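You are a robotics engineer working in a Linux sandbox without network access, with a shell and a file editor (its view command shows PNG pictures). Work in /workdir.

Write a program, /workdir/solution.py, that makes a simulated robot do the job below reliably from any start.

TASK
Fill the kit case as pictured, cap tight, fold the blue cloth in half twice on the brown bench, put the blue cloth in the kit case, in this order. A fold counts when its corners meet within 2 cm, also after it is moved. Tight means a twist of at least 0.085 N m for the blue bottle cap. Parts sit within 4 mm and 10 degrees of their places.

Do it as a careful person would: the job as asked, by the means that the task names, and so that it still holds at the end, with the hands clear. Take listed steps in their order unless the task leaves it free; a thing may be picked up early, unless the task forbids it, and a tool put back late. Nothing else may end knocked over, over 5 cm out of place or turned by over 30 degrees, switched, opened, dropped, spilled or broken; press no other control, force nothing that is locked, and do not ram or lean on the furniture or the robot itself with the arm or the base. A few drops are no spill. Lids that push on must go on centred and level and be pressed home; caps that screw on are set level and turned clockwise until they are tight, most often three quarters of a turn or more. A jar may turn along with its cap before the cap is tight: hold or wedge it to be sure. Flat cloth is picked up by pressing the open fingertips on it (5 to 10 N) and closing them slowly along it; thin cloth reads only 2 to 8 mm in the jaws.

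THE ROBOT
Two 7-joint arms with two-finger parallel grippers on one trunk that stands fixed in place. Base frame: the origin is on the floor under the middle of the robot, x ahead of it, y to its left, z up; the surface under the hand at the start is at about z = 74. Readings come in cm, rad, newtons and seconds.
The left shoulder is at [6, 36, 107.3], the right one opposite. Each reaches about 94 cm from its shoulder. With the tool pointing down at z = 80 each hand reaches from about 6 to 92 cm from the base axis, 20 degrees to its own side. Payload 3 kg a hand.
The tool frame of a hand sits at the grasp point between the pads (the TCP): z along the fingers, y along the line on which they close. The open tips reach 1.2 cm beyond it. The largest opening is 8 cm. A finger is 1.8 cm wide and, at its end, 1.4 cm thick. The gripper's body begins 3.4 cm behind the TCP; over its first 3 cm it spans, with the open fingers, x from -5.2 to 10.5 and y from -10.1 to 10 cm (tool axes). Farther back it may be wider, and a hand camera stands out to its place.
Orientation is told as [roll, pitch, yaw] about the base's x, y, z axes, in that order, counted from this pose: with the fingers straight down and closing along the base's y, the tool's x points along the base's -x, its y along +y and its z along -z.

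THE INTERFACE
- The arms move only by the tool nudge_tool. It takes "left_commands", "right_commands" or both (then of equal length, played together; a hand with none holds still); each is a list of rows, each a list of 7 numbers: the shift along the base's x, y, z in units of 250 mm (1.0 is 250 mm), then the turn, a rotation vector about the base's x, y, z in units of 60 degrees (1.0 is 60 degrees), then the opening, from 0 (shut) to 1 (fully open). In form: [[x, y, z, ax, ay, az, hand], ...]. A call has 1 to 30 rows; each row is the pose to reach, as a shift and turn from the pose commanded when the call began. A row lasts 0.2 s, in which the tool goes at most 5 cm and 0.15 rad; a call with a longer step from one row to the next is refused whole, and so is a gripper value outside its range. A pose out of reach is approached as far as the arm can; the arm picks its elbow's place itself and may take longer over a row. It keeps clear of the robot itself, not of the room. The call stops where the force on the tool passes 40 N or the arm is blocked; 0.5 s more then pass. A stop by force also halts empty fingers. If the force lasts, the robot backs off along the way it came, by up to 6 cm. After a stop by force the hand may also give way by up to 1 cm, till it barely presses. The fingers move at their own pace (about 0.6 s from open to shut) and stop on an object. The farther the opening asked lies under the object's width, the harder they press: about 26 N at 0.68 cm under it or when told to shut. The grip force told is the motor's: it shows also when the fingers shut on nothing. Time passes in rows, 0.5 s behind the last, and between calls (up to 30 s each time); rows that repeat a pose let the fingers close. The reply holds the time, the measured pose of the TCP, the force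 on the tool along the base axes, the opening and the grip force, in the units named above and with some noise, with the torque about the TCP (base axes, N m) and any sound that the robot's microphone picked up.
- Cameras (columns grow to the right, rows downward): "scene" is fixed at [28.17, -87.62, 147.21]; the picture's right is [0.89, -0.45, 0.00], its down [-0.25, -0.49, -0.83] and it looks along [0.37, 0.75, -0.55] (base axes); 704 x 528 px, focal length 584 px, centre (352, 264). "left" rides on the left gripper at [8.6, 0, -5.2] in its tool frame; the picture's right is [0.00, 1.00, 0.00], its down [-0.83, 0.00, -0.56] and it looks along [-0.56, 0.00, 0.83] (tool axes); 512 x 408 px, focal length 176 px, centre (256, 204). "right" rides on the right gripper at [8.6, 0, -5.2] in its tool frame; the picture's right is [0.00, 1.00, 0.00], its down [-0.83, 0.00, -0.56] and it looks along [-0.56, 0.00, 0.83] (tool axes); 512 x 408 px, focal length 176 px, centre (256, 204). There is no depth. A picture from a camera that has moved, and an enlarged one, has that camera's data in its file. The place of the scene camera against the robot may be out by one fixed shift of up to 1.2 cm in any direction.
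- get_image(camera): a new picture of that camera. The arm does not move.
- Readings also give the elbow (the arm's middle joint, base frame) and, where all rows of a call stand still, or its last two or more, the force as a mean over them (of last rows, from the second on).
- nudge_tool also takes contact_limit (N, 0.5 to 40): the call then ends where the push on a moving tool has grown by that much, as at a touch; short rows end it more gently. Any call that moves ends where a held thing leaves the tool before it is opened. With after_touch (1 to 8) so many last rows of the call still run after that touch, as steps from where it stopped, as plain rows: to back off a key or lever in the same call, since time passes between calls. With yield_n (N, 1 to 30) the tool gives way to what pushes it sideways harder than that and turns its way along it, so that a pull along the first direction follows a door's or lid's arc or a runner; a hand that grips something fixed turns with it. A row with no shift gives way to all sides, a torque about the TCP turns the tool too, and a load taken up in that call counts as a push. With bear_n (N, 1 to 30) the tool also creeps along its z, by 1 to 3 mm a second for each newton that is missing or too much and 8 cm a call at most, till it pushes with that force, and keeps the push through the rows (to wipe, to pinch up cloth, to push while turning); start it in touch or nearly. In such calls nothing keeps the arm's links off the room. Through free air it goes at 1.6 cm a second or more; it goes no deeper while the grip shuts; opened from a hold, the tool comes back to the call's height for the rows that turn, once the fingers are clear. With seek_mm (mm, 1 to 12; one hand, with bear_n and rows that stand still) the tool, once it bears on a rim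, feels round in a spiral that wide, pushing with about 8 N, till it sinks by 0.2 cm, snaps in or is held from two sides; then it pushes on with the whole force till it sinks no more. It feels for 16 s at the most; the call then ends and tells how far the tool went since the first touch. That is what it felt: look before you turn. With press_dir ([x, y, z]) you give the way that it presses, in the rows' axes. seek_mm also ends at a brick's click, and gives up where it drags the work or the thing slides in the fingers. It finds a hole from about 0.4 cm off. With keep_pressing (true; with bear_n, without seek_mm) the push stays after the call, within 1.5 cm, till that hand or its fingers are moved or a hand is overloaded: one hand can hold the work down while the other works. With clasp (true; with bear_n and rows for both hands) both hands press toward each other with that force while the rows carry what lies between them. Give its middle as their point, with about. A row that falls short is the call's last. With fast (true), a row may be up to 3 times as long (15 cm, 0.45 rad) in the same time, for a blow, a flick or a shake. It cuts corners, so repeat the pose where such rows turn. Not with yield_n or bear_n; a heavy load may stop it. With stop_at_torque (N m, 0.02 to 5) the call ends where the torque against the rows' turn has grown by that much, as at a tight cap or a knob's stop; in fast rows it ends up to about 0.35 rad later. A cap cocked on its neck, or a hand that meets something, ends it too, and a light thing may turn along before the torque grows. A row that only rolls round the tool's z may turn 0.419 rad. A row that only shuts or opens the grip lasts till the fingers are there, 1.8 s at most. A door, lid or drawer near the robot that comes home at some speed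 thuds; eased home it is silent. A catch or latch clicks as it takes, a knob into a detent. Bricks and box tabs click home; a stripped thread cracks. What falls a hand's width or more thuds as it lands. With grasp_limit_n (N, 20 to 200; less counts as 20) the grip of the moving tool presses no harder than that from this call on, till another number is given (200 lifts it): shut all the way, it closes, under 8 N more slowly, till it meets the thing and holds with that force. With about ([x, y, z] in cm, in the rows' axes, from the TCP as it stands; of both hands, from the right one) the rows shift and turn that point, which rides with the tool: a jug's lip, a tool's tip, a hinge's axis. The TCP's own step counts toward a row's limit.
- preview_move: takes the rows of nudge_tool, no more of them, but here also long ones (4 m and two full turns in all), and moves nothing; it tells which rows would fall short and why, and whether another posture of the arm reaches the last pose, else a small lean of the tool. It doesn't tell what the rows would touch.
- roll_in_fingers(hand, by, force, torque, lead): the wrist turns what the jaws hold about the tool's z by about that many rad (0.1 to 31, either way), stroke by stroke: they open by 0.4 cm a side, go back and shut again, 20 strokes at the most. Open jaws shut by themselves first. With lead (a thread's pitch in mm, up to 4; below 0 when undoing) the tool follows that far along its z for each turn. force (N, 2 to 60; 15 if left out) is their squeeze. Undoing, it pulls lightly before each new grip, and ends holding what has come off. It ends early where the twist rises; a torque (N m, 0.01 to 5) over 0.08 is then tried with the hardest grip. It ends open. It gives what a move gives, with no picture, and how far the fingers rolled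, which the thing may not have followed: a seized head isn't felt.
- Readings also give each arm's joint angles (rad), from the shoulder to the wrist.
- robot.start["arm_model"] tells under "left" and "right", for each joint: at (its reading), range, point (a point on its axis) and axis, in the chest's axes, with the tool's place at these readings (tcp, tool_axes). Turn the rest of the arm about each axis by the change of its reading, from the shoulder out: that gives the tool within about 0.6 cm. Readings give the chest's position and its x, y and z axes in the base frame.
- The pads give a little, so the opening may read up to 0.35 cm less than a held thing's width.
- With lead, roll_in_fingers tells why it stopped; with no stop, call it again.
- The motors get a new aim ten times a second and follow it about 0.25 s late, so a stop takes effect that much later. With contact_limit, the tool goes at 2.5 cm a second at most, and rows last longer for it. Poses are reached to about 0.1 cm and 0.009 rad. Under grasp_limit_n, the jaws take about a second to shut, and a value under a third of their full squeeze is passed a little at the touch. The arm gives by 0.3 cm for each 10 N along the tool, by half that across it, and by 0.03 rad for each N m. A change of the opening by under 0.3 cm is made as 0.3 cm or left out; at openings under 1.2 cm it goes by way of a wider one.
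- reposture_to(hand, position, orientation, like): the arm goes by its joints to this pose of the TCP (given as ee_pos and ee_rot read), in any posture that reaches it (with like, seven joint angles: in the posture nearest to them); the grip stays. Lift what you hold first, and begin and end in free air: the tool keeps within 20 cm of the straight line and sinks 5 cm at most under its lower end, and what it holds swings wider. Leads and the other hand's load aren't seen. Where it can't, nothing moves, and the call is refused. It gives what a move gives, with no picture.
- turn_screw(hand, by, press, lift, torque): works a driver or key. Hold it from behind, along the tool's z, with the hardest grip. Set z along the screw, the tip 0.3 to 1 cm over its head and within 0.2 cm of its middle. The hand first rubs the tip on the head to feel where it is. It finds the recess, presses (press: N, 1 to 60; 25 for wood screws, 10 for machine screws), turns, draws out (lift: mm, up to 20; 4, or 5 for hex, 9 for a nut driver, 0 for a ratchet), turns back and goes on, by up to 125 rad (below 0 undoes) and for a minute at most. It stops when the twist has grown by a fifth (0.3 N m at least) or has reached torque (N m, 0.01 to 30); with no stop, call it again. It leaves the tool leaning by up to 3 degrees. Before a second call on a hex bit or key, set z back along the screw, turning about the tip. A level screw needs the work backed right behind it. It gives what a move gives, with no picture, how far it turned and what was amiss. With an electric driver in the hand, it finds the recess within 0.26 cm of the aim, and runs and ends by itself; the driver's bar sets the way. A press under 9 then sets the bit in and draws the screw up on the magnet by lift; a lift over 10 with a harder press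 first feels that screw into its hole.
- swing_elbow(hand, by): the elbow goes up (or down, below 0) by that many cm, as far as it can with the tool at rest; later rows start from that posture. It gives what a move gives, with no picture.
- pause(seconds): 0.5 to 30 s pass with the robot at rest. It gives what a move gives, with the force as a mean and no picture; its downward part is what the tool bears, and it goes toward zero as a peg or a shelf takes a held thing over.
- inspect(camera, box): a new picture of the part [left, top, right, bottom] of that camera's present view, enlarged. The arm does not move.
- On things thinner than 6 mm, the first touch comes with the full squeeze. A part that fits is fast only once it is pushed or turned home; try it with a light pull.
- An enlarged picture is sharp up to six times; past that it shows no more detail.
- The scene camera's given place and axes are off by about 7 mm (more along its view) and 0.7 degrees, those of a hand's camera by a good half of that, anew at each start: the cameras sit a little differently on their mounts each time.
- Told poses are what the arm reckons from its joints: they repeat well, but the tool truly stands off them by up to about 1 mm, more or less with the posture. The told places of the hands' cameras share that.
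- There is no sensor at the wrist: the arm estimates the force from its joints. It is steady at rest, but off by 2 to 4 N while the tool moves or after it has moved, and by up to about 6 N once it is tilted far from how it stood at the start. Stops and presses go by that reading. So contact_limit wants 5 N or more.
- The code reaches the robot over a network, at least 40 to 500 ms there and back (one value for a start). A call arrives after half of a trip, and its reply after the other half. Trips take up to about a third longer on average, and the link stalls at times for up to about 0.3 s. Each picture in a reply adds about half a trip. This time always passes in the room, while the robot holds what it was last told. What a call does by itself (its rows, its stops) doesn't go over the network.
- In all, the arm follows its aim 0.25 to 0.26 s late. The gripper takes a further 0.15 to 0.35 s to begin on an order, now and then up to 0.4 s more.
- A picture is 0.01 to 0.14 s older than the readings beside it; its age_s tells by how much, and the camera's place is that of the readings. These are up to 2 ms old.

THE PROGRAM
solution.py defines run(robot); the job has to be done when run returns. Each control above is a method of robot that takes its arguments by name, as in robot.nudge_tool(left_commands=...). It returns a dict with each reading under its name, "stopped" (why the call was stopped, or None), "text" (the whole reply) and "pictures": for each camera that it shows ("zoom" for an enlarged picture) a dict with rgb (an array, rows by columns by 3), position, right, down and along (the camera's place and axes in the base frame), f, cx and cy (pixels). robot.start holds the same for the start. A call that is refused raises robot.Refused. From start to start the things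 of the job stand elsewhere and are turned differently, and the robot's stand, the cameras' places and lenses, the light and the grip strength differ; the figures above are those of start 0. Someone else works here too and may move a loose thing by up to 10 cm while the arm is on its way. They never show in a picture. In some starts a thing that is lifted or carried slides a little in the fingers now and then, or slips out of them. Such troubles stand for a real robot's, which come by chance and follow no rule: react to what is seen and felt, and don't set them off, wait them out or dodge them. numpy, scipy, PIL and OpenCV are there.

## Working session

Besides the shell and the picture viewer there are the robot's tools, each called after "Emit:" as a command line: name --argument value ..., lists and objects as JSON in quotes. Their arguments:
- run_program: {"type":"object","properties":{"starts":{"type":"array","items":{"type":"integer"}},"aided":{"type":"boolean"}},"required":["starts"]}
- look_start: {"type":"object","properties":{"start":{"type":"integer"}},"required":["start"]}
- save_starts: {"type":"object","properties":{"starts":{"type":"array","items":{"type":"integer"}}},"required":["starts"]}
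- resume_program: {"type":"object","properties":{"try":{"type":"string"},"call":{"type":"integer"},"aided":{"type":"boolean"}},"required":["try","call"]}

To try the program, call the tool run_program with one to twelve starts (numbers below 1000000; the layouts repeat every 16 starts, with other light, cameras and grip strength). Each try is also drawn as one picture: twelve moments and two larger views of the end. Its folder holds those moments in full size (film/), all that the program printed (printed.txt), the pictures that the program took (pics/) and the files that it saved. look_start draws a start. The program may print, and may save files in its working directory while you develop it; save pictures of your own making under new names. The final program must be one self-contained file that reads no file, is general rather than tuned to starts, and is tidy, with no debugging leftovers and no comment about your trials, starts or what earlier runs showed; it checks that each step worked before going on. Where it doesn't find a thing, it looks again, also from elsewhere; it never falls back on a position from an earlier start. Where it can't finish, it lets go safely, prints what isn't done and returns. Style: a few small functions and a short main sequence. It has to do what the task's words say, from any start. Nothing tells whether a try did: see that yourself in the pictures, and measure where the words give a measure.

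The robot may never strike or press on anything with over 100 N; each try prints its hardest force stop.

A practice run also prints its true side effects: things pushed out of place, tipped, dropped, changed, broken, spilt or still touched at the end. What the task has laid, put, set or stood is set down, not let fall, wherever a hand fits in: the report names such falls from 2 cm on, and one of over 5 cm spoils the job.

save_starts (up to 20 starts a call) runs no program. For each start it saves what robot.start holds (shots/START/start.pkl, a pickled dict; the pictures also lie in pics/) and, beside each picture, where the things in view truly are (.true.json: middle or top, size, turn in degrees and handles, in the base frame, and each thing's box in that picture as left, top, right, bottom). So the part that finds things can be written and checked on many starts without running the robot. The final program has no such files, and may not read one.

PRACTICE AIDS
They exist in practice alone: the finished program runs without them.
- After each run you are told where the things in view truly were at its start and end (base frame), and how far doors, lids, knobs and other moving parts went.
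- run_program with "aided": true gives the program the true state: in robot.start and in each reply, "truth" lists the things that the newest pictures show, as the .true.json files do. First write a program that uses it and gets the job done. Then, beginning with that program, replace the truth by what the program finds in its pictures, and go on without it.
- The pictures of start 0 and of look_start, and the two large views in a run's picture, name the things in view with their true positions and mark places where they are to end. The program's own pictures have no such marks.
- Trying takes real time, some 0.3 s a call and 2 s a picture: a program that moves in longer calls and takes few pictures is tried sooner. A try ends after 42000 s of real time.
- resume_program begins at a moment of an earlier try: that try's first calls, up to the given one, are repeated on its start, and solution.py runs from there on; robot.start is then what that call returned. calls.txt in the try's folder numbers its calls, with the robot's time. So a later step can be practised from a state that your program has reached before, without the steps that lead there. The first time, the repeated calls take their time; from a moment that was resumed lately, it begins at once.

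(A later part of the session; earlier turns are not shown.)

```bash
cd /workdir; cat src/c_rig.py src/z_main.py dev/dbg.py
```

```text
# ---------------------------------------------------------------- the robot

class Rig:
    """Moves the hands to poses in the base frame and takes pictures with their cameras."""

    def __init__(self, robot):
        self.robot, self.state = robot, robot.start
        self.aim = {hand: (*self.pose(hand), 8.0) for hand in SIDE}
        self.sounds = ""
        self.mount = {hand: np.zeros(6) for hand in SIDE}
        self.grey = {hand: np.median(robot.start["pictures"][hand]["rgb"][-20:-4, 150:360], (0, 1)) for hand in SIDE}

    def pose(self, hand):
        turn = Rotation.from_euler("xyz", self.state[hand + "_ee_rot"]) * facing(0)
        return np.array(self.state[hand + "_ee_pos"]), turn

    def yaw(self, hand):
        """The hand's yaw, within the turn that its wrist has."""
        return (bearing(self.aim[hand][1].apply(Y)) + 130) % 360 - 220

    def width(self, hand):
        return self.state[hand + "_width"]

    def sync(self, hand):
        """Take the measured pose as the commanded one; true while the hand presses on nothing."""
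        self.aim[hand] = (*self.pose(hand), self.aim[hand][2])

    def move(self, paths, step=4.5, turn=0.14, rows=1, hold=0, **options):
        """Lead each hand through its (position, rotation, opening) points; None keeps a value. Tells of a stop."""
        tracks = {hand: [self.aim[hand]] for hand in paths}
        for points in zip(*paths.values()):
            legs = [(t[-1], [a if b is None else b for a, b in zip(t[-1], point)])
                    for t, point in zip(tracks.values(), points)]
            count = int(np.ceil(max(max(rows, np.linalg.norm(b[0] - a[0]) / step, (b[1] * a[1].inv()).magnitude() / turn)
                                    for a, b in legs)))
            for track, (a, b) in zip(tracks.values(), legs):
                swing = (b[1] * a[1].inv()).as_rotvec()
                track += [(a[0] + k * (b[0] - a[0]), Rotation.from_rotvec(k * swing) * a[1], a[2] + k * (b[2] - a[2]))
                          for k in np.arange(1, count + 1) / count]
        tracks = {hand: track[1:] + track[-1:] * hold for hand, track in tracks.items()}
        for first in range(0, max(map(len, tracks.values())), 30):
            stopped = self.play({hand: track[first:first + 30] for hand, track in tracks.items()}, options)
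            if stopped:
                return stopped
        return ""

    def play(self, tracks, options):
        commands = {}
        for hand, track in tracks.items():
            origin, turned, _ = self.aim[hand]
            commands[hand + "_commands"] = [
                np.r_[(p - origin) / 25, (r * turned.inv()).as_rotvec() * 3 / np.pi, np.clip(o / 8, 0, 1)].tolist()
                for p, r, o in track]
            self.aim[hand] = track[-1]
        self.state = self.robot.nudge_tool(**commands, **options)
        self.sounds += "".join(line for line in self.state["text"].splitlines() if line.startswith("heard"))
        short = "out of reach" in self.state["text"] and any(np.linalg.norm(self.pose(h)[0] - self.aim[h][0]) > 0.7 for h in tracks)
        if self.state["stopped"] or "out of reach" in self.state["text"]:
            for hand in tracks:
                self.sync(hand)
        return self.state["stopped"] or ("out of reach" if short else "")

    def go(self, hand, position=None, rotation=None, opening=None, **options):
        return self.move({hand: [(position, rotation, opening)]}, **options)

    def travel(self, hand, position, yaw, opening=None):
        """Through free air: up first, then across, then down."""
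        self.sync(hand)
        start = self.aim[hand][0]
        high = max(start[2], position[2])
        self.move({hand: [(at(start, max(start[2], min(high, HOVER))), None, None),
                          (within_reach(hand, at((start + position) / 2, high)), facing((self.yaw(hand) + yaw) / 2), None),
                          (at(position, max(position[2], min(high, HOVER + 4))), facing(yaw), opening),
                          (position, None, None)]}, step=3.5)

    def settle(self, hand, position, rotation):
        """Take out what the last move left of the way to this pose."""
        for _ in range(3):
            self.sync(hand)
            if np.linalg.norm(self.aim[hand][0] - position) < 0.04 or self.go(hand, position, rotation, step=1):
                break

    def withdraw(self):
        """Open the fingers a little and lift both hands clear."""
        for hand in SIDE:
            self.sync(hand)
            position = self.aim[hand][0]
            if position[2] < HOVER:
                self.go(hand, opening=min(8, self.width(hand) + 1.5))
                self.go(hand, at(position, HOVER), step=2)

    def park(self, hand):
        rest = at(shoulder(hand) + 30 * X + 23 * SIDE[hand] * Y, 100)
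        if gap(rest, self.aim[hand][0]) > 1:
            self.travel(hand, rest, 0, 8)

    def look(self, hand, target=None, half=7.0):
        """An enlarged picture: around the target, or else of all that lies short of the fingers."""
        box = [96, 0, 416, 255]
        if target is not None:
            position, rotation = self.pose(hand)
            ray = rotation.inv().apply(target - position) - (8.6, 0, -5.2)
            u, v, w = 176 * np.array([ray[1], ray @ (-0.83, 0, -0.56), half]) / max(ray @ (-0.56, 0, 0.83), 5)
            w = np.clip(w, 43, 255)
            u, v = np.clip(256 + u, w, 512 - w), np.clip(204 + v, 0.797 * w, 408 - 0.797 * w)
            box = [int(u - w), int(v - 0.797 * w), int(u + w), int(v + 0.797 * w)]
        return View(self.robot.inspect(camera=hand, box=box)["pictures"]["zoom"], self.grey[hand], self.mount[hand])

    def calibrate(self, hand, name, place, stations):
        """Find how the hand's camera really sits by looking at one thing from stations (yaw, ahead, height)."""
        seen = []
        for yaw, ahead, z in stations:
            self.travel(hand, within_reach(hand, at(place + ahead * way(yaw), z)), yaw, 8)
            seen.append(spot(self.look(hand, None if name == "foam" else place + 2 * Z), name, place))
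        seen = [s for s in seen if s and not s.lying]
        mount, misfit = solve_mount(name, seen) if len(seen) > 3 else (None, np.inf)
        if misfit < 0.15:
            self.mount[hand] = mount
        return misfit < 0.15


def run(robot):
    rig = Rig(robot)
    try:
        bench = look_around(rig)
        fill_case(bench)
    except (Failed, robot.Refused) as reason:
        print("Not done:", reason)


import os, builtins, functools
_log = open('log.txt', 'w'); TRUTH = {}; RIG = []
VAR = int(os.getcwd().split('start')[-1].split('_')[0])//16
np.set_printoptions(precision=2, suppress=True, linewidth=200)
def print(*a): builtins.print('%.0f' % RIG[0].state['clock'] if RIG else '', *a, file=_log, flush=True)
def _note(r):
    for t in r.get('truth') or []:
        if 'centre' in t and t['name'] != 'brush block': TRUTH[t['name'].split()[-1]] = t
class Spy:
    def __init__(s, robot): s.r = robot; s.start = robot.start; s.Refused = robot.Refused; s.n = 0; _note(robot.start)
    def __getattr__(s, name):
        def call(**kw):
            r = getattr(s.r, name)(**kw); _note(r); s.n += 1
            st = r.get('stopped') or ''
            if st and 'as much as was asked' not in st and 'torque grew' not in st: print('STOP #%d' % s.n, st[:130])
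            for l in r['text'].split('\n'):
                if l.startswith('heard') or 'out of reach' in l or 'seek_mm' in kw and ('felt' in l or 'sank' in l or 'seek' in l): print('  #%d' % s.n, l[:170])
            return r
        return call
_init = Rig.__init__
def _i(s, robot): _init(s, Spy(robot)); RIG.append(s)
Rig.__init__ = _i
def wrap(owner, name, after=None, before=None):
    f = getattr(owner, name) if owner else globals()[name]
    def g(*a, **k):
        if before: before(*a)
        r = f(*a, **k)
        if after: after(r, *a)
        return r
    setattr(owner, name, g) if owner else globals().__setitem__(name, g)
def terr(n, p): return (p[:2]-TRUTH[n]['centre'][:2]) if n in TRUTH else p[:2]
def tstate(n): return '%s %s tilt %s yaw %s' % (n, TRUTH[n]['centre'], TRUTH[n]['tilt'], TRUTH[n]['yaw']) if n in TRUTH else n
HELD = {}
def inhand(rig, hand, foot):
    if not TRUTH: return ''
    n = HELD[hand]; p, R = rig.pose(hand); rig.look(hand, p-Z, 6); t = TRUTH[n]
    return '%s tilt %s' % (R.inv().apply(t['centre']-p)+THINGS[n].height/2*Z-foot, t['tilt'])
wrap(Rig, 'calibrate', lambda r, s, h, *a: r or print('CAL FAILED', h))
wrap(Bench, 'search', lambda r, s, n: np.abs(terr(n, r)).max() > 1 and print('search #%d' % s.rig.robot.n, n, terr(n, r)))
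wrap(Bench, 'locate', lambda r, s, h, n: (HELD.__setitem__(h, n), print('locate #%d' % s.rig.robot.n, h, n, *(('NONE', tstate(n)) if r is None else (terr(n, r[0].place), r[1], 'LYING %.0f' % r[0].yaw if r[0].lying else '')))))
wrap(None, 'carry', lambda r, b, h, n, foot, *a: h == 'right' and TRUTH and print('  inhand', inhand(b.rig, h, foot)))
LOW = []
wrap(None, 'lower', lambda r, *a: LOW.append(r))
wrap(None, 'seat', lambda r, b, n, foot, place, depth: print('  seat', np.array(LOW), b.rig.pose('right')[0]-place-(foot[2]-depth)*Z), lambda *a: LOW.clear())
wrap(None, 'tight', lambda r, rig: r or print('  tight', r, rig.pose('right')[0]))
wrap(None, 'let_go', lambda r, rig, h, n: TRUTH and (rig.look(h, at(rig.aim[h][0], 78)), TRUTH[n]['tilt'] > 3 and print('  left', tstate(n))))
wrap(None, 'set_aside', None, lambda b, n, *a: print('  aside', np.array(LOW), tstate('bottle'), b.packed))
```

```bash
cd /workdir; cat dev/g2.py dev/v.py
```

```text
CLOTH = 30.3
def OC(): return np.array(TRUTH['cloth']['own_corners'])
def S2(tag):
    t = TRUTH['cloth']; c = OC()[[3, 0, 1, 2]]; d = c[1:]-c[0]
    print(tag, 'x', *['%4.1f' % v for v in d[:, 0]], ' y', *['%4.1f' % v for v in d[:, 1]], ' z', *['%3.1f' % v for v in d[:, 2]], 'top %.1f' % (t['top_z']-74), t['lies_open'], 'SP %.1f' % cdist(c, c).max())

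def rim(view, z=BENCH + 0.1):
    mask = cv2.morphologyEx(np.uint8(view.masks["blue"] & (view.warm < -0.25)), cv2.MORPH_OPEN, np.ones((3, 3)))
    contours = cv2.findContours(mask, cv2.RETR_EXTERNAL, cv2.CHAIN_APPROX_NONE)[0]
    return view.point(max(contours, key=cv2.contourArea)[:, 0] + 0.5, z)
def corners(points):
    """near-left, near-right, far-right, far-left"""
    yaw = (cv2.minAreaRect(np.float32(points[:, :2]))[2] + 45) % 90 - 45
    return np.array([points[np.argmax(points @ way(yaw + a))] + 0.15 * way(yaw + a) for a in (135, 225, 315, 45)]), yaw
def box_corner(points, angle, span=3):
    """where the outermost edges near the corner that points along angle would meet"""
    depth = points @ way(angle); near = points[depth > depth.max() - span]
    return at(sum(way(a) * (near @ way(a)).max() for a in (angle - 45, angle + 45)), points[0, 2])
def tips(point, height, rotation, opening=0):
    return at(point, BENCH + height) - TIP * rotation.apply(Z), rotation, opening

def pinch(rig, edges, d, rotations, O, tilt=(0, 0), depth=0.1, z=75.27):
    a = {h: e + O / 2 * d for h, e in edges.items()}
    R = {h: pitch(d, -tilt[0]) * rotations[h] for h in a}
    rig.move({h: [(at(a[h], 76 + k), R[h], O) for k in (6, 4, 3, 2, 1, 0)] for h in a})
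    rig.move({h: [(at(a[h], z), R[h], O)] for h in a}, step=0.15, hold=1)
    low = {h: rig.pose(h)[0][2] - depth for h in a}
    def row(h, k, up=0, lag=0): return at(a[h] + d * max(O / 2 * k - lag, 0), low[h] + up), pitch(d, -tilt[0] - (tilt[1] - tilt[0]) * k * k) * rotations[h], O * (1 - k)
    if rig.move({h: [row(h, k, 0, 0.2) for k in np.linspace(0, 1, int(2.4 * O))] + [row(h, 1)] * 2 + [row(h, 1, 0.2)] for h in a}, hold=1):
        rig.move({h: [(None, None, 0)] for h in a}, hold=3)
    print('  shut', *[rig.width(h) for h in a], *['%.2f' % (v + depth) for v in low.values()])
    return {h: a[h] + d * O / 2 for h in a}

def overview(bench):
    rig = bench.rig; case = bench.foam.place - 10.35 * X
    rig.park("left"); rig.travel("right", at(case + (-2, 30, 0), 106), 0, 8)
    c, yaw = corners(rim(rig.look("right")))
    print('flat err', np.abs(c - OC())[:, :2].max(1))
    return c

def fold1(bench, c, s=2.5, O=4.5, ahead=5.0, H=3.2, lean=30, wide=0, side=0, skew=0, rel=0, e0=-0.4):
    rig = bench.rig
    v = unit(c[0] - c[1]); u = np.cross(v, Z); y = bearing(u)
    R = {h: facing(y - 90 * k) for h, k in SIDE.items()}
    e = {"left": c[0] - s * v + e0 * u, "right": c[1] + s * v + e0 * u}
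    rig.travel("right", at(e["right"], 92), y + 90, O); rig.travel("left", at(e["left"], 92), y - 90, O)
    a = pinch(rig, e, u, R, O, (2, 5), 0.1)
    half, m0, L = gap(*a.values()) / 2, sum(a.values()) / 2, 27.3
    def pair(pts, o=0, **kw):
        rig.move({h: [tips(m + k * half * way(yy + 90), z, pitch(way(yy), t) * facing(yy - 90 * k), o) for m, z, yy, t in pts] for h, k in SIDE.items()}, **kw)
    m1 = np.array([max(c[:2, 0].mean(), 28), max(c[:, 1].mean(), bench.foam.place[1] + 31.5), 0])
    pair([(m0, 3, y, 0), (m0 + 4 * u, 15, y, 0), (m0 + 4 * u, L + 1.5, y, 0), (m1, L + 1.5, 0, 0)], step=2.5, hold=3)
    pair([(m1 + 2 * X, L, 0, 0), (m1 + 11 * X, L - 4, 0, 0), (m1 + 24 * X, L - 17, 0, 0), (m1 + 16 * X, 8, 0, 10)], step=2)
    b = {}
    for h, k in SIDE.items():
        p = rim(rig.look(h, at(m1 + 2 * X + k * 15 * Y, BENCH), 8)); b[h] = p[np.argmax(p @ way(135 * k))] + 0.15 * way(135 * k)
    print('  low corners', (b["left"] - m1)[:2], (b["right"] - m1)[:2], 'err', (b["left"] - OC()[3])[:2], (b["right"] - OC()[2])[:2])
    yy = bearing(b["left"] - b["right"]) - 90 + skew; u = way(yy); m2 = sum(b.values()) / 2 + ahead * u + side * Y; half += wide
    pair([(m2 + 3 * u, H + 2, yy, lean), (m2, H, yy, lean)], step=1.5)
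    if rel: pair([(m2, H, yy, lean)], o=rel)
    if rel < 5: pair([(m2 - (3 - rel / 2) * u, H, yy, lean)], o=6, rows=2, hold=2)
    pair([(m2 - 3 * u, 14, yy, 0)], o=6, step=2)
    ends = {h: box_corner(rim(rig.look(h, b[h] + 3 * u, 9), BENCH + 0.3), yy + 135 * k) for h, k in SIDE.items()}
    c = OC(); print('f1err', (c[0] - c[3]).round(1), (c[1] - c[2]).round(1), TRUTH['cloth']['top_z'])
    return ends

def flip(bench, ends, s=8, O=5, more=0, e=-0.4, dx=0):
    rig, h = bench.rig, "left"
    v = unit(ends["left"] - ends["right"]); u = np.cross(v, Z); R = facing(bearing(u))
    M = sum(ends.values()) / 2 + s * u
    rig.park("right"); rig.travel(h, at(ends["right"] + s * u, 88), bearing(u), O)
    p = rim(rig.look(h, ends["right"] + s * u, 9), BENCH + 0.3); p = p[abs((p - M) @ u) < 1.5]
    edge = M + v * ((p - M) @ v).min()
    a = pinch(rig, {h: edge + e * v}, v, {h: R}, O, (3, 9), 0.22, 75.25)[h]; r = gap(a, M) - 0.5
    rig.move({h: [tips(M + (more * v + dx * u) * (t > 90) - v * r * np.cos(np.radians(t)), 0.45 + r * np.sin(np.radians(t)), pitch(v, f) * R)
                  for t, f in ((15, 0), (30, 0), (50, 0), (70, 0), (90, 0), (110, 10), (130, 25), (150, 25), (165, 20), (176, 10))]}, step=1.5)
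    p = rig.aim[h][0]
    rig.go(h, p + 2 * v + 0.2 * Z, R, 4, rows=4, hold=2)
    rig.move({h: [(at(p + k * v, z), None, 4) for k, z in ((4, 76.4), (4, 79), (0, 86))]}, step=1.2)
    rig.park("left")
    return survey_bundle(rig, M + 7.5 * v, 'fold2')

def survey_bundle(rig, middle, tag, level=BENCH):
    rig.travel("right", at(middle + 6 * X + 3 * Y, 94), 0, 8)
    p = rim(rig.look("right"), level + 0.5); S2(tag)
    return p

def pat(rig, p, level=BENCH, inset=2.8):
    c, yaw = corners(p); t = box_corner(p, yaw + 135) - inset * way(yaw + 135)
    rig.move({"right": [(at(t, level + z), facing(0), 1.5) for z in (8, 6, 5, 4, 3, 2.5, 2, 1.7, 1.55)]}, hold=5)
    return survey_bundle(rig, c.mean(0), '  pat', level)

def stow(bench, p, O, s, tilt=None, lean=25, H=3.2, depth=0.25, e=-0.5):
    rig, h = bench.rig, "right"
    c, yaw = corners(p); t = box_corner(p, yaw + 135); u, v = way(yaw), way(yaw + 90); middle = t + 7.6 * (u - v)
    turn = 0 if s else 45; d = way(yaw + turn - 90); R = facing(yaw + turn); t = t + s * u
    rig.travel(h, at(t + 3 * way(yaw + turn), 86), yaw + turn, O)
    p = rim(rig.look(h, t, 7), BENCH + 0.2)
    if turn: t = box_corner(p, yaw + 135)
    p = p[abs((p - t) @ way(yaw + turn)) < 1.3]
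    edge = t + d * ((p - t) @ d).min()
    a = pinch(rig, {h: edge + e * d}, d, {h: R}, O, tilt or (20 / (O + 1.4), 8), depth, 75.3)[h]
    rig.look(h, at(a, 74), 8); S2('  grip')
    L = (20.5 if turn else 15.2) - e - O; y1 = bench.foam.yaw; d1, R1 = way(y1 + turn - 90), facing(y1 + turn); home = bench.foam.place - 13.35 * way(y1)
    end = home + spin(Z, y1 - yaw).apply(a - middle) + d1
    rig.move({h: [tips(a, 3, R), tips(a + d * L / 3, L + 6, R), tips(end + d1 * (L - 1), L + 6, R1)]}, step=1.5); scene(rig, rig.aim[h][0] - 9 * Z)
    rig.move({h: [tips(end + d1 * (L - 1), L + 1.5, R1), tips(end + d1 * L * 0.5, max(0.85 * L, H + 1.5), pitch(d1, lean) * R1), tips(end, H + 0.4, pitch(d1, lean) * R1)]}, step=1.2)
    rig.look(h, at(end, 75), 10)
    rig.go(h, opening=2)
    rig.go(h, *tips(end - 2 * d1, H + 0.4, pitch(d1, lean) * R1, 6), rows=2, hold=2)
    rig.go(h, *tips(end - 3 * d1, 12, R1, 6), step=1.5)
    return survey_bundle(rig, home, 'case ', FLOOR)

def scene(rig, point, half=18):
    c = rig.robot.start['pictures']['scene']
    d = np.asarray(point)-c['position']; z = d@c['along']
    u, v, w = c['cx']+c['f']*(d@c['right'])/z, c['cy']+c['f']*(d@c['down'])/z, max(59, c['f']*half/z)
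    return rig.robot.inspect(camera='scene', box=[int(max(0,u-w)), int(max(0,v-.75*w)), int(min(704,u+w)), int(min(528,v+.75*w))])

def run(robot):
    rig = Rig(robot); bench = look_around(rig)
    f1, f2, st = F1[VAR % len(F1)], F2[VAR % len(F2)], ST[VAR % len(ST)]; print('variant', f1, f2, st)
    try:
        p = pat(rig, flip(bench, fold1(bench, overview(bench), **f1), **f2))
        pat(rig, stow(bench, p, *st), FLOOR)
    except ValueError as e: print('CRASH', e)
F1 = [dict(rel=2, ahead=4.6), dict(rel=2, ahead=4.6, skew=-4, wide=.3, side=.1), dict(rel=6, ahead=4.6, lean=15, H=3.5, skew=-2)]
F2 = [{}]
ST = [(O, 0, t) for O in (5, 7) for t in ((3.5, 9), (5, 14))]
```

```bash
cd /workdir; cat src/d_kit.py
```

```text
# ---------------------------------------------------------------- finding the parts

PARTS = ("bottle", "cap", "pot", "lid", "brush")
HOLES = {"bottle": 6.45, "pot": -0.5, "brush": -6.95}  # along the foam strip, from its middle
REACH = 76.0                                           # from the shoulder, with the fingers down
FEELERS = ((0, 0), (0.13, 0), (-0.13, 0), (0, 0.12), (0, -0.12), (0.27, 0), (-0.27, 0), (0.14, 0.13), (-0.14, 0.13),
           (0.14, -0.13), (-0.14, -0.13), (0.42, 0), (-0.42, 0), (0, 0.26), (0, -0.26), (0.58, 0), (-0.58, 0))


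def box_gap(points, centre, yaw, back, front, half):
    """Signed distances from a rectangle that stands at centre and is turned by yaw."""
    along, across = (points - centre) @ way(yaw), (points - centre) @ way(yaw + 90)
    out = np.array([np.maximum(-back - along, along - front), abs(across) - half])
    return np.linalg.norm(np.maximum(out, 0), axis=0) + np.minimum(out.max(0), 0)


class Bench:
    """What has been seen on the bench."""

    def __init__(self, rig):
        self.rig = rig
        self.foam = None                 # latest sighting of the case's foam strip
        self.loose = dict.fromkeys(PARTS)  # places of the parts that are not yet in the case
        self.packed = {}                 # places of those that are
        self.stand = None                # place of the brush's block
        self.blocked = []                # (place, yaw) with which the hand met something
        self.tall = np.empty((0, 3))     # points covered by the leaflet and other big pale things
        self.bare = np.empty((0, 3))     # points with bare bench all around

    def find_case(self):
        for x, y in ((46, -32), (62, -32), (32, -32), (46, -12), (46, -50), (54, -25)):
            self.rig.travel("right", at((x, y), 104), 0, 8)
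            self.foam = spot(self.rig.look("right"), "foam")
            if self.foam:
                return
        raise Failed("the kit case is not in sight")

    def measure_case(self):
        """Look at the foam strip from straight above."""
        for _ in range(4):
            before = self.foam
            self.rig.travel("right", at(before.place + 8 * way(before.yaw), 91), before.yaw)
            self.foam = spot(self.rig.look("right"), "foam", before.place)
            if not self.foam:
                self.find_case()
            elif gap(self.foam.place, before.place) < 1:
                return
        raise Failed("the holes in the case cannot be made out")

    def hole(self, name):
        return self.foam.place + HOLES[name] * way(self.foam.yaw + 90) + THINGS["foam"].height * Z

    def survey(self, hand, x, y):
        """Look down from a point given relative to the foam strip, and note what is there."""
        self.rig.travel(hand, within_reach(hand, at(self.foam.place + (x, y, 0), 104)), 0, 8)
        view, found = self.rig.look(hand), {}
        for name in self.loose:
            taken = [*found.values(), *self.packed.values()]
            fresh = [s for s in sightings(view, name) if all(gap(s.place, p) > 2.5 for p in taken)]
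            if fresh:
                found[name] = min(fresh, key=lambda s: s.error).place
        self.loose.update(found)
        if hand == "left":
            grid = np.stack(np.meshgrid(np.arange(15, 100.0), np.arange(-10, 70.0), BENCH, indexing="ij"), -1)[:, :, 0]
            pale = np.uint8(view.sample(abs(view.warm) < 0.25, grid) == 1)
            brown = np.uint8(view.sample(view.brown, grid) == 1)
            self.tall = np.r_[self.tall, grid[cv2.morphologyEx(pale, cv2.MORPH_OPEN, np.ones((9, 9))) > 0]]
            self.bare = np.r_[self.bare, grid[cv2.erode(brown, np.ones((7, 7)), borderValue=0) > 0]]
        return found

    def search(self, name):
        for hand, x, y in (("left", -12, 58), ("left", 6, 58), ("left", -19, 42), ("left", -5, 36), ("left", -3, 72),
                           ("left", 14, 48), ("right", -14, 28), ("right", -12, 0), ("right", 2, 14), ("right", 2, -12)):
            self.rig.park("left" if hand == "right" else "right")
            if name in self.survey(hand, x, y):
                return self.loose[name]
        raise Failed(f"the {name} is not in sight")

    def obstacles(self, name):
        """(points, radius, height) of everything but the named part."""
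        things = [(p, THINGS[k].width / 2, THINGS[k].height + 0.5) for k, p in {**self.loose, **self.packed}.items()
                  if k != name and p is not None]
        case = posed(np.array([(x, y, 0.0) for x in np.linspace(-22, 1.5, 9) for y in np.linspace(-9, 9, 7)]),
                     self.foam.place, self.foam.yaw)
        return things + [(self.stand, 3.2, 2.5), (case, 2.3, RIM - BENCH), (self.tall, 0, 30)]

    def room(self, name, place, yaw):
        """The least gap between a hand that holds the part here and the things around."""
        thing, gaps = THINGS[name], [2.5]
        for points, radius, height in self.obstacles(name):
            boxes = [(1.2, 1.2, thing.width / 2 + 3.4)] * (height > thing.grip - 1.5)
            boxes += [(3.5, 3.5, 10.1), (10.5, 0, 3)] * (height > thing.grip + 3)
            gaps += [np.min(box_gap(points, place, yaw, *box), initial=9) - radius for box in boxes]
        return min(gaps)

    def best_yaw(self, hand, name, place, choices=range(-120, 106, 15)):
        liked = 0 if hand == "left" else 60
        return max(choices, key=lambda yaw: self.room(name, place, yaw) - abs(yaw - liked) / 200
                   - 3 * sum(gap(p, place) < 2 and abs(y - yaw) < 20 for p, y in self.blocked))

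    def free_place(self, name, hands, margin, reach=REACH):
        """A bare spot that these hands reach, if possible with this margin to things and to the bench's edge."""
        spots = np.unique(self.bare, axis=0)
        if not len(spots):
            raise Failed(f"there is no room to set the {name} down")
        free = [cdist(spots, np.atleast_2d(points)).min(1, initial=99) - radius for points, radius, _ in self.obstacles(name)]
        merit = np.min(free, 0).clip(max=margin) + 0.2 * (spots[:, 0] - spots[:, 0].min()).clip(max=9)
        for hand in hands:
            away = np.linalg.norm((spots - shoulder(hand))[:, :2], axis=1)
            merit -= 5 * (away - reach + 1).clip(0) + (REACH + 29 - reach - away).clip(0) + away / 100
        return spots[merit.argmax()]

    def clear_height(self, name, place):
        """How high the carried part's foot has to be here, for the part and the hand to pass."""
        thing, heights = THINGS[name], [1.0]
        for points, radius, height in self.obstacles(name)[:-1]:
            away = cdist([place[:2]], np.atleast_2d(points)[:, :2]).min() - radius
            if away < 13:
                heights.append(height + 1 - (0 if away < thing.width / 2 + 4 else thing.grip + 3.2))
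        return BENCH + max(heights)

    def locate(self, hand, name):
        """Hover over the part and measure it; gives the sighting and the yaw to take it with, or None."""
        place, level, yaw = self.loose[name], BENCH, self.best_yaw(hand, name, self.loose[name])
        middle, swings = place + 0.6 * THINGS[name].height * Z, [0, -70, 70]
        for _ in range(6):
            if name == "brush" and gap(place, self.stand) < 2:
                level = BENCH + 0.5
            self.rig.travel(hand, within_reach(hand, at(middle + 3 * way(yaw), HOVER)), np.clip(yaw + swings[0], -150, 105), 8)
            view = self.rig.look(hand, middle, 12 if swings[0] else 8)
            seen = spot(view, name, place, level)
            if not seen:
                swings.pop(0)
                if swings:
                    continue
                break
            self.loose[name], moved, place = seen.place, gap(seen.place, place), seen.place
            middle = place + 0.6 * THINGS[name].height * (way(seen.yaw) if seen.lying else Z)
            yaw = (seen.yaw + 90) % 180 - 90 if seen.lying else self.best_yaw(hand, name, place)
            if moved < 1.5:
                on_cloth = np.mean(view.sample(view.masks["blue"], place + lathe((0, 3))) == 1) > 0.4
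                return seen._replace(place=place + 0.15 * on_cloth * Z), yaw
        self.loose[name] = None
        return None


# ---------------------------------------------------------------- handling the parts

def holds(rig, hand, name):
    return abs(rig.width(hand) - THINGS[name].width) < 0.45


def keep(rig, hand, name):
    if not holds(rig, hand, name) or "left the tool" in (rig.state["stopped"] or ""):
        raise Slipped(f"the {name} is not in the fingers")


def lower(rig, hand, z):
    """Go straight down to z or till something is touched; gives the height reached."""
    rig.go(hand, at(rig.aim[hand][0], z), step=0.25, contact_limit=6)
    return rig.pose(hand)[0][2]


def grasp(bench, hand, name, seen, yaw):
    """Shut the fingers on the part; gives its foot relative to the tool, in tool axes."""
    rig, thing = bench.rig, THINGS[name]
    goal = seen.place + (thing.grip * way(seen.yaw) + max(thing.width / 2, 1.35) * Z if seen.lying else thing.grip * Z)
    rig.travel(hand, at(goal, HOVER - 2), yaw, thing.width + 2)
    if rig.go(hand, goal + 0.2 * Z, contact_limit=8):
        bench.blocked.append((seen.place, yaw))
        raise Slipped(f"the hand cannot get at the {name}")
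    rig.settle(hand, goal, facing(yaw))
    rig.go(hand, opening=0)
    keep(rig, hand, name)
    position, rotation = rig.pose(hand)
    return rotation.inv().apply(seen.place - position) * (1, 0, 1)


def carry(bench, hand, name, foot, place, yaw):
    """Carry the held part, no higher than the things on the way ask for, till its foot is just over the place."""
    rig, goal = bench.rig, place - facing(yaw).apply(foot) + 0.6 * Z
    start, count = rig.aim[hand][0], 2 + int(gap(goal, rig.aim[hand][0]) / 2 + abs(yaw - rig.yaw(hand)) / 60)
    points, yaws = np.linspace(start, goal, count), np.linspace(rig.yaw(hand), yaw, count)
    heights = np.array([bench.clear_height(name, p) + foot[2] for p in points])
    heights[-1] = max(heights[-1], goal[2] + 0.5)
    points[:, 2] = [(heights - 1.5 * abs(np.arange(count) - k)).max() for k in range(count)]
    lift = [(p, None, 0) for p in (start + 0.4 * Z, points[0])]
    rig.move({hand: lift + [(p, facing(y), 0) for p, y in zip(points, yaws)]}, step=2.6)
    keep(rig, hand, name)
    if not rig.go(hand, goal, contact_limit=8):
        rig.settle(hand, goal, facing(yaw))
    keep(rig, hand, name)


def let_go(rig, hand, name):
    """Open gently, back out along the fingers and rise."""
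    width = THINGS[name].width
    rig.move({hand: [(None, None, width + more) for more in (-0.2, 0.3, 0.8, 1.5, 2)]})
    rig.sync(hand)
    clear = rig.aim[hand][0] - 5 * rig.aim[hand][1].apply(Z)
    rig.move({hand: [(clear, None, None), (at(clear, HOVER), None, None)]}, step=2)


def pass_over(bench, name, seen, yaw):
    """The left hand stands the part where the right hand reaches it."""
    rig, place = bench.rig, bench.free_place(name, SIDE, 8)
    foot = grasp(bench, "left", name, seen, yaw)
    carry(bench, "left", name, foot, place, bench.best_yaw("left", name, place))
    lower(rig, "left", BENCH + foot[2] - 0.5)
    keep(rig, "left", name)
    let_go(rig, "left", name)
    bench.loose[name] = place


def stand_up(bench, hand, name, seen, yaw):
    """Lay a fallen part in a clear spot, grip it aslant and swing it upright."""
    rig, thing = bench.rig, THINGS[name]
    place = bench.free_place(name, [hand], 14, reach=64)
    heading = bearing(place - shoulder(hand)) - 90
    backward = way(yaw) @ way(seen.yaw) < 0
    below = grasp(bench, hand, name, seen, yaw) * Z
    carry(bench, hand, name, below, place, heading + 180 * backward)
    lower(rig, hand, BENCH + below[2] - 0.1)
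    rig.go(hand, opening=thing.width + 0.8, rows=3)
    along, grip = way(heading), place + max(thing.width / 2, 1.6) * Z
    if backward:
        rig.travel(hand, grip + 5 * Z, heading + 180, thing.width + 3)
        rig.travel(hand, grip + 5 * Z, heading)
    slant, upright = pitch(along, 45) * facing(heading), pitch(along, -45) * facing(heading)
    rig.move({hand: [(grip + 0.2 * Z, None, None), (grip + 0.2 * Z, slant, None)]}, step=1)
    rig.settle(hand, grip, slant)
    rig.go(hand, opening=0)
    rig.move({hand: [(grip + 1.5 * Z, slant, 0), (grip + thing.grip * Z, facing(heading), 0),
                     (grip + thing.grip * Z, upright, 0)]}, step=1.5)
    keep(rig, hand, name)
    lower(rig, hand, BENCH + thing.grip - 1.5)
    let_go(rig, hand, name)
    bench.loose[name] = place


def fetch(bench, name):
    """Get the part upright into the right hand; gives its foot in tool axes."""
    fallen = False
    for _ in range(8):
        place = bench.search(name) if bench.loose[name] is None else bench.loose[name]
        reach = REACH + 4 * (gap(place, shoulder("left")) < 31)
        use_left = gap(place, shoulder("right")) > reach or fallen and 31 < gap(place, shoulder("left")) < REACH - 6
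        hand, other = ("left", "right") if use_left else ("right", "left")
        bench.rig.park(other)
        seen, yaw = bench.locate(hand, name) or (None, None)
        if seen is None:
            continue
        if seen.lying and (use_left or fallen):
            stand_up(bench, hand, name, seen, yaw)
        elif use_left:
            pass_over(bench, name, seen, yaw)
        elif not seen.lying and gap(seen.place, shoulder(hand)) < reach + 1:
            return grasp(bench, hand, name, seen, yaw)
        fallen = seen.lying and not (use_left or fallen)
    raise Failed(f"the {name} could not be picked up")


def unload(rig):
    """Draw back from a press till the hand barely touches."""
    rig.go("right", rig.aim["right"][0] + 0.033 * max(rig.state["right_contact_force"][2], 0) * Z)
    rig.sync("right")


def seat(bench, name, foot, place, depth):
    """Set the held part into or onto what is at place, feeling around till it sinks by about depth."""
    rig, yaw, touches = bench.rig, bench.foam.yaw + 90, []
    carry(bench, "right", name, foot, place, yaw)
    middle = place - facing(yaw).apply(foot)
    for along, across in FEELERS:
        point = middle + along * way(yaw) + across * way(yaw + 90)
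        if touches:
            rig.go("right", rig.aim["right"][0] + 0.5 * Z)
            rig.settle("right", at(point, max(touches)[0] + 0.3), facing(yaw))
        touches.append((lower(rig, "right", middle[2] - depth - 0.5), *point[:2]))
        keep(rig, "right", name)
        if min(touches)[0] < max(middle[2], max(touches)[0]) - 0.6 * depth:
            break
    else:
        set_aside(bench, name, foot)
    if min(touches) != touches[-1]:
        rig.go("right", rig.aim["right"][0] + 0.5 * Z)
        rig.settle("right", at(min(touches)[1:], max(touches)[0] + 0.3), facing(yaw))
        lower(rig, "right", min(touches)[0] - 0.4)


def set_aside(bench, name, foot):
    """Stand a part that will not go home on the bench, to be taken afresh."""
    place = bench.free_place(name, SIDE, 8)
    carry(bench, "right", name, foot, place + Z, bench.best_yaw("right", name, place))
    lower(bench.rig, "right", BENCH + foot[2] - 0.5)
    let_go(bench.rig, "right", name)
    raise Slipped(f"the {name} does not go home")


def insert(bench, name, foot):
    """Stand the bottle, the pot or the brush in its hole."""
    rig, hole = bench.rig, bench.hole(name)
    seat(bench, name, foot, hole, hole[2] - FLOOR)
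    position, rotation = rig.pose("right")
    let_go(rig, "right", name)
    bench.measure_case()
    if gap(hole, bench.hole(name)) > 1.5:
        raise Slipped(f"the {name} is not in its hole")
    bench.packed[name] = at((position + rotation.apply(foot) + bench.hole(name)) / 2, FLOOR)


def tight(rig):
    """Does the pressed cap resist a short turn with well over the twist asked for?"""
    return "torque" in rig.go("right", None, spin(Z, -6) * rig.aim["right"][1], rows=3, bear_n=22, stop_at_torque=0.13)


def screw_on(bench, name, foot):
    """Turn the cap home in strokes, pressing down so that the bottle does not turn along."""
    rig = bench.rig
    seat(bench, name, foot, bench.packed["bottle"] + THINGS["bottle"].height * Z, 0.9)
    start = at(rig.pose("right")[0], FLOOR + THINGS["bottle"].height + 0.4)
    for stroke in range(7):
        if stroke:
            rig.move({"right": [(None, facing(yaw), 4) for yaw in (-15, 90)]}, turn=0.145)
            rig.settle("right", start - min(0.15 * stroke, 0.4) * Z, facing(90))
            rig.go("right", opening=0)
        rig.move({"right": [(None, facing(yaw), 0) for yaw in (90, 90, 90, 90, -15, -120)]}, turn=0.145, bear_n=20)
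        keep(rig, "right", name)
        done = stroke >= 2 and tight(rig) and tight(rig)
        unload(rig)
        if done:
            return let_go(rig, "right", name)
        rig.go("right", opening=4)
    raise Failed("the cap is not tight")


def press_on(bench, name, foot):
    """Press the lid onto the pot till it clicks."""
    rig = bench.rig
    rig.sounds = ""
    seat(bench, name, foot, bench.packed["pot"] + THINGS["pot"].height * Z, 0.55)
    for force in (28, 30, None):
        if "snap" in rig.sounds or "click" in rig.sounds:
            return let_go(rig, "right", name)
        if force:
            rig.go("right", rows=12, bear_n=force)
            unload(rig)
    set_aside(bench, name, foot)


def pack(bench, name, finish):
    """Fetch a part and put it home; after a slip, find it again and start over."""
    for _ in range(6):
        try:
            finish(bench, name, fetch(bench, name))
            del bench.loose[name]
            return
        except Slipped as trouble:
            print(f"Trying again: {trouble}.")
            bench.rig.withdraw()
            bench.loose[name] = None
    raise Failed(f"the {name} is not in its place")


def look_around(rig):
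    """Find the case and the parts, and true up both hand cameras on them."""
    bench = Bench(rig)
    rig.park("left")
    for _ in range(3):
        bench.find_case()
        if rig.calibrate("right", "foam", bench.foam.place, ((-90, 4, 100), (-90, 0, 89), (0, 8, 90), (90, 0, 89), (90, 4, 100))):
            break
    bench.measure_case()
    rig.park("right")
    for _ in range(3):
        bench.survey("left", 6, 58)
        if rig.calibrate("left", "pot", bench.search("pot"), ((-45, -3, 97), (-90, 1, 91), (0, -6, 91), (90, 1, 91), (0, 6, 91))):
            break
    bench.stand = bench.search("brush")
    for name in PARTS:
        if bench.loose[name] is None:
            bench.search(name)
    return bench


def fill_case(bench):
    for name, finish in zip(PARTS, (insert, screw_on, insert, press_on, insert)):
        pack(bench, name, finish)
```

```bash
cd /workdir; cat dev/f6.py; cat dev/sub.py dev/last.py dev/pp.py; ls runs | tail -50
```

```text
def unit(v): return v/np.linalg.norm(v)
def S2(tag):
    t = g.truth['blue cloth']; c = np.array(t['own_corners'])[[3, 0, 1, 2]]; d = c[1:]-c[0]
    print(tag, 'x', *['%4.1f' % v for v in d[:, 0]], ' y', *['%4.1f' % v for v in d[:, 1]], ' z', *['%3.1f' % v for v in d[:, 2]], 'top %.1f' % (t['top_z']-74), t['lies_open'], 'SP %.1f' % max(np.linalg.norm(p-q) for p in c for q in c))
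def pitch(d, f): return Rot.from_rotvec(np.cross(UP, P(d, 0))*np.radians(f))
def pinch(e, d, R, O, tilt, depth=.12, gap=.4, z=75.25):
    a = {h: e[h]+(O/2-gap)*d for h in e}
    z = press(a, {h: pitch(d, -tilt)*R[h] for h in e}, O, depth, z=z)
    g.move({h: [(P(a[h]+d*O/2*k/10, z[h]), None, O*(1-k/10)) for k in range(11)]+[(None, None, 0)]*2+[(P(a[h]+d*O/2, z[h]+.2), None, 0)] for h in e}, hold=1)
    if g.state['stopped']: g.move({h: [(None, None, 0)] for h in e}, hold=3)
    print('  shut', *[g.state[h+'_width'] for h in e])
    return {h: a[h]+d*O/2 for h in e}
def tip(xy, z, R, o=0): return (P(xy, 74+z)-1.25*R.apply([0, 0, 1]), R, o)
def arc(M, d, r, R, pts):
    g.move({h: [tip(M[h]-d*r*np.cos(np.radians(t)), .4+r*np.sin(np.radians(t)), pitch(d, f)*R[h]) for t, f in pts] for h in M}, step=1.5)
def release(d, R):
    p = {h: g.aim[h][0] for h in R}
    g.move({h: [(p[h]+P(d*2, .2), R[h], 4)] for h in R}, rows=4, hold=2)
    g.move({h: [(P(p[h][:2]+d*k, z), None, 4) for k, z in ((4, 76.4), (4, 79), (-2, 86))] for h in R}, step=1.2)
def fold1s(O=4.5, s=3.5, more=(-1.6, -.2), wide=.4, xc=5, yc=32):
    nl, nr, fr, fl = C(); v = unit(nl-nr); u = np.array([v[1], -v[0]])
    R = {h: facing(ang(u)-90*SG[h]) for h in SG}
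    e = {'left': nl-s*v, 'right': nr+s*v}
    g.move({h: [(P(e[h], 95), R[h], O)] for h in e})
    a = pinch(e, u, R, O, 1., .08, z=75.27); half = np.linalg.norm(a['left']-a['right'])/2; r = 15.15-(O-.4)
    m = np.array([E+xc, case[1]+yc])
    g.move({h: [tip(a[h], 3, R[h]), tip(m+SG[h]*half*Y+X, 5, facing(-90*SG[h])), tip(m+SG[h]*half*Y-2*X, r-.5, facing(-90*SG[h]))] for h in a}, step=1.5)
    g.call('get_image', camera='left'); c = C(); v = unit(c[3]-c[2]); u = np.array([v[1], -v[0]])
    print('  far', c[3].round(1), c[2].round(1))
    R = {h: facing(ang(u)-90*SG[h]) for h in SG}
    M = {h: (c[2]+c[3])/2+SG[h]*(half+wide)*v-(15.15-m)*u for h, m in zip(SG, more)}
    arc(M, u, r-.5, R, ((90, 0), (110, 10), (130, 25), (150, 25), (165, 20), (177, 10)))
    release(u, R); Z('left'); c = C()
    print('f1err', (c[0]-c[3]).round(1), (c[1]-c[2]).round(1), np.array(g.truth['blue cloth']['own_corners'])[:2, 2], g.truth['blue cloth']['top_z'])
def flip(s=8, O=5, more=0):
    h = 'right'
    c = C(); v = unit(c[3]-c[2]); u = np.array([v[1], -v[0]]); R = {h: facing(ang(u))}
    e = c[2]-s*u+v*min(0, (c[1]-c[2])@v/2); M = {h: (c[2]+c[3])/2-s*u}
    g.move({'left': [(P((E+15, 55), 100), facing(-45), 8)], h: [(P(e, 88), R[h], O)]})
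    pinch({h: e}, v, R, O, 2.5, .15); r = 15.15-(O-.4)
    arc(M, v, r-.5, R, ((15, 0), (30, 0), (50, 0), (70, 0), (90, 0)))
    arc({h: M[h]+more*v}, v, r-.5, R, ((110, 10), (130, 25), (150, 25), (165, 20), (176, 10)))
    release(v, R); g.go(h, P(M[h]+7*v+4*u, 86), None, 8); Z(h); S2('fold2')
def carry2(kind, *par):
    h = 'right'
    k = C('corners'); mid = k.mean(0); w = unit(C().mean(0)-mid); y = ang(w)-45; u, v = dirn(y), dirn(y+90); t = C().mean(0)
    if kind in ('corner', 'vertex', 'M'):
        d = {'corner': -w, 'vertex': w, 'M': dirn(y-45)}[kind]; t = t if kind == 'corner' else k[np.argmin(k@d)]
        R = facing((ang(d)+90) % 180-90); a, b = t+d*(par[0]-3.5), t+d*par[0]
        z = press({h: a}, {h: R}, 8, .05, top=76., z=75.15)[h]
        g.move({h: [(P(a, z), None, 8), (P(b, z), None, 8)]+[(P(b, z), None, 8*(1-k/14)) for k in range(1, 15)]}, step=.5, hold=3)
    else:
        O, s = par
        d, e = {'end': (-v, u*(t@u-s)+v*(k@v).max()), 'crease': (v, u*(t@u-s)+v*(k@v).min())}[kind]
        R = facing(y); b = pinch({h: e}, d, {h: R}, O, 18/O, .15)[h]
    Z(h); S2('  grip')
    end = b+case-(4.5, 0)-mid; L = 2*(mid-b)@d+4
    g.move({h: [tip(b, 3, R), tip(b+d*4, L+5, R), tip(end+d*6, L+5, R)]}, step=1.5); g.zoom('scene', g.pos(h)-8*UP, 18)
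    g.move({h: [tip(end+d*6, L-1, R), tip(end+d*2, 5, R), tip(end, 1, R)]}, step=1.2)
    g.move({h: [tip(end-d*(1 if len(par) > 1 else 0), 1, R, 4)]}, rows=4, hold=2)
    g.move({h: [tip(end-d, 6, R, 4), (P(case-(1, 0), 88), facing(0), 8)]}, step=1.5); Z(h); S2('case ')

def pat(floor=0):
    h = 'right'; k = C('corners'); t = C().mean(0); t = t+unit(k.mean(0)-t)*2
    R = facing(0)
    g.move({h: [(P(t, z+floor), R, 1.5) for z in (82, 80, 79, 78, 77, 76.5, 76, 75.7, 75.55)]}, hold=5)
    g.move({h: [(P(t, 78+floor), R, 1.5), (P(k.mean(0)+4*X, 88), R, 8)]}, step=2); Z(h); S2('  pat')
def carry3(kind, O, s, phi, H):
    h = 'right'
    k = C('corners'); mid = k.mean(0); c = C(); t = c.mean(0)
    y = min((ang(k[i]-k[i-1]) for i in range(4)), key=abs); u, v = dirn(y), dirn(y+90)
    d, e, y0, x = {'end': (-v, u*(t@u-s)+v*(c@v).max(), y, 7.5-s), 'free': (-u, v*(t@v-s)+u*(c@u).max(), y-90, s-7.5)}[kind]
    R = facing(y0); b = pinch({h: e}, d, {h: R}, O, 20/(O+1.4), .12, z=75.3)[h]
    Z(h); S2('  grip')
    L = 15.5-(O-.4); end = case+(x-3, L-8.3); R1 = facing(0)
    g.move({h: [tip(b, 3, R), tip(b+d*4, L+5, R), tip(end-Y*(L+1), L+5, R1)]}, step=1.5); g.zoom('scene', g.pos(h)-8*UP, 18)
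    g.move({h: [tip(end-Y*(L+1), L+1.5, R1), tip(end-Y*L*.55, L-2, pitch(Y, phi)*R1), tip(end-Y*1.5, 4.5, pitch(Y, phi)*R1), tip(end, H, pitch(Y, phi)*R1)]}, step=1.2)
    g.move({h: [tip(end+Y*1.5, H+.1+.03*phi, pitch(Y, phi)*R1, 4)]}, rows=4, hold=2)
    g.move({h: [tip(end+Y*2, 6, R1, 4), (P(case-(1, 0), 88), R1, 8)]}, step=1.5); Z(h); S2('case ')
def sub(f, a, b):
    f='/workdir/'+f; s=open(f).read(); assert s.count(a)==1, (f, a, s.count(a)); open(f,'w').write(s.replace(a,b))
def between(f, a, b, new):
    f='/workdir/'+f; s=open(f).read(); i=s.index(a); j=s.index(b,i) if b else len(s); open(f,'w').write(s[:i]+new+s[j:])
import cv2,glob,numpy as np,sys
run,a,b,W=sys.argv[1],int(sys.argv[2]),int(sys.argv[3]),0
rows=[]
for s in sys.argv[4:]:
    fs=sorted(glob.glob(f'/workdir/runs/{run}_start{s}/pics/*.png'),key=lambda f:int(f.split('/')[-1].split('_')[0]))[a:b or None]
    W=min(512,1800//len(fs))
    ims=[cv2.resize(cv2.imread(f),(W,W*4//5),interpolation=cv2.INTER_AREA) for f in fs]; cv2.putText(ims[0],s,(3,16),0,.6,(0,255,255),2)
    rows.append(np.hstack(ims))
cv2.imwrite('/workdir/tmp/a.png',np.vstack(rows))
import sys,glob,cv2,numpy as np
W=int(sys.argv[1]); cols=1600//W; ims=[]
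for a in sys.argv[2:]:
    r,k=a.split(':')
    d=glob.glob(f'/workdir/runs/{r.replace("_","_start")}')[0]
    for i in k.split(','):
        if i[0]=='f': f=sorted(glob.glob(d+'/film/*.png')+glob.glob(d+'/film/*.jpg'))[int(i[1:])]
        else:
            calls=[l.split() for l in open(d+'/calls.txt')]; n=sum(1 for c in calls if int(c[0])<=int(i) and c[-1] in('inspect','get_image'))
            f=[f for f in sorted(glob.glob(d+'/pics/*.png'),key=lambda f:int(f.split('/')[-1].split('_')[0])) if '/000_' not in f][n-1]
        im=cv2.resize(cv2.imread(f),(W,W*4//5),interpolation=cv2.INTER_AREA); cv2.putText(im,r+':'+i,(3,14),0,.5,(0,255,255),1); ims.append(im)
cols=min(cols,len(ims))
while len(ims)%cols: ims.append(ims[0]*0)
cv2.imwrite('/workdir/tmp/a.png',np.vstack([np.hstack(ims[i:i+cols]) for i in range(0,len(ims),cols)]))
033_start206
033_start207
034_start209
034_start211
034_start213
034_start214
034_start215
034_start216
034_start218
034_start220
035_start209
035_start211
035_start214
035_start215
035_start216
035_start218
036_start215
037_start0
037_start100
037_start116
037_start16
037_start32
037_start48
037_start68
037_start84
038_start0
038_start100
038_start116
038_start132
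038_start148
038_start16
038_start164
038_start180
038_start32
038_start48
038_start64
038_start80
039_start14
040_start0
040_start100
040_start116
040_start132
040_start148
040_start16
040_start164
040_start180
040_start32
040_start48
040_start64
040_start80
```

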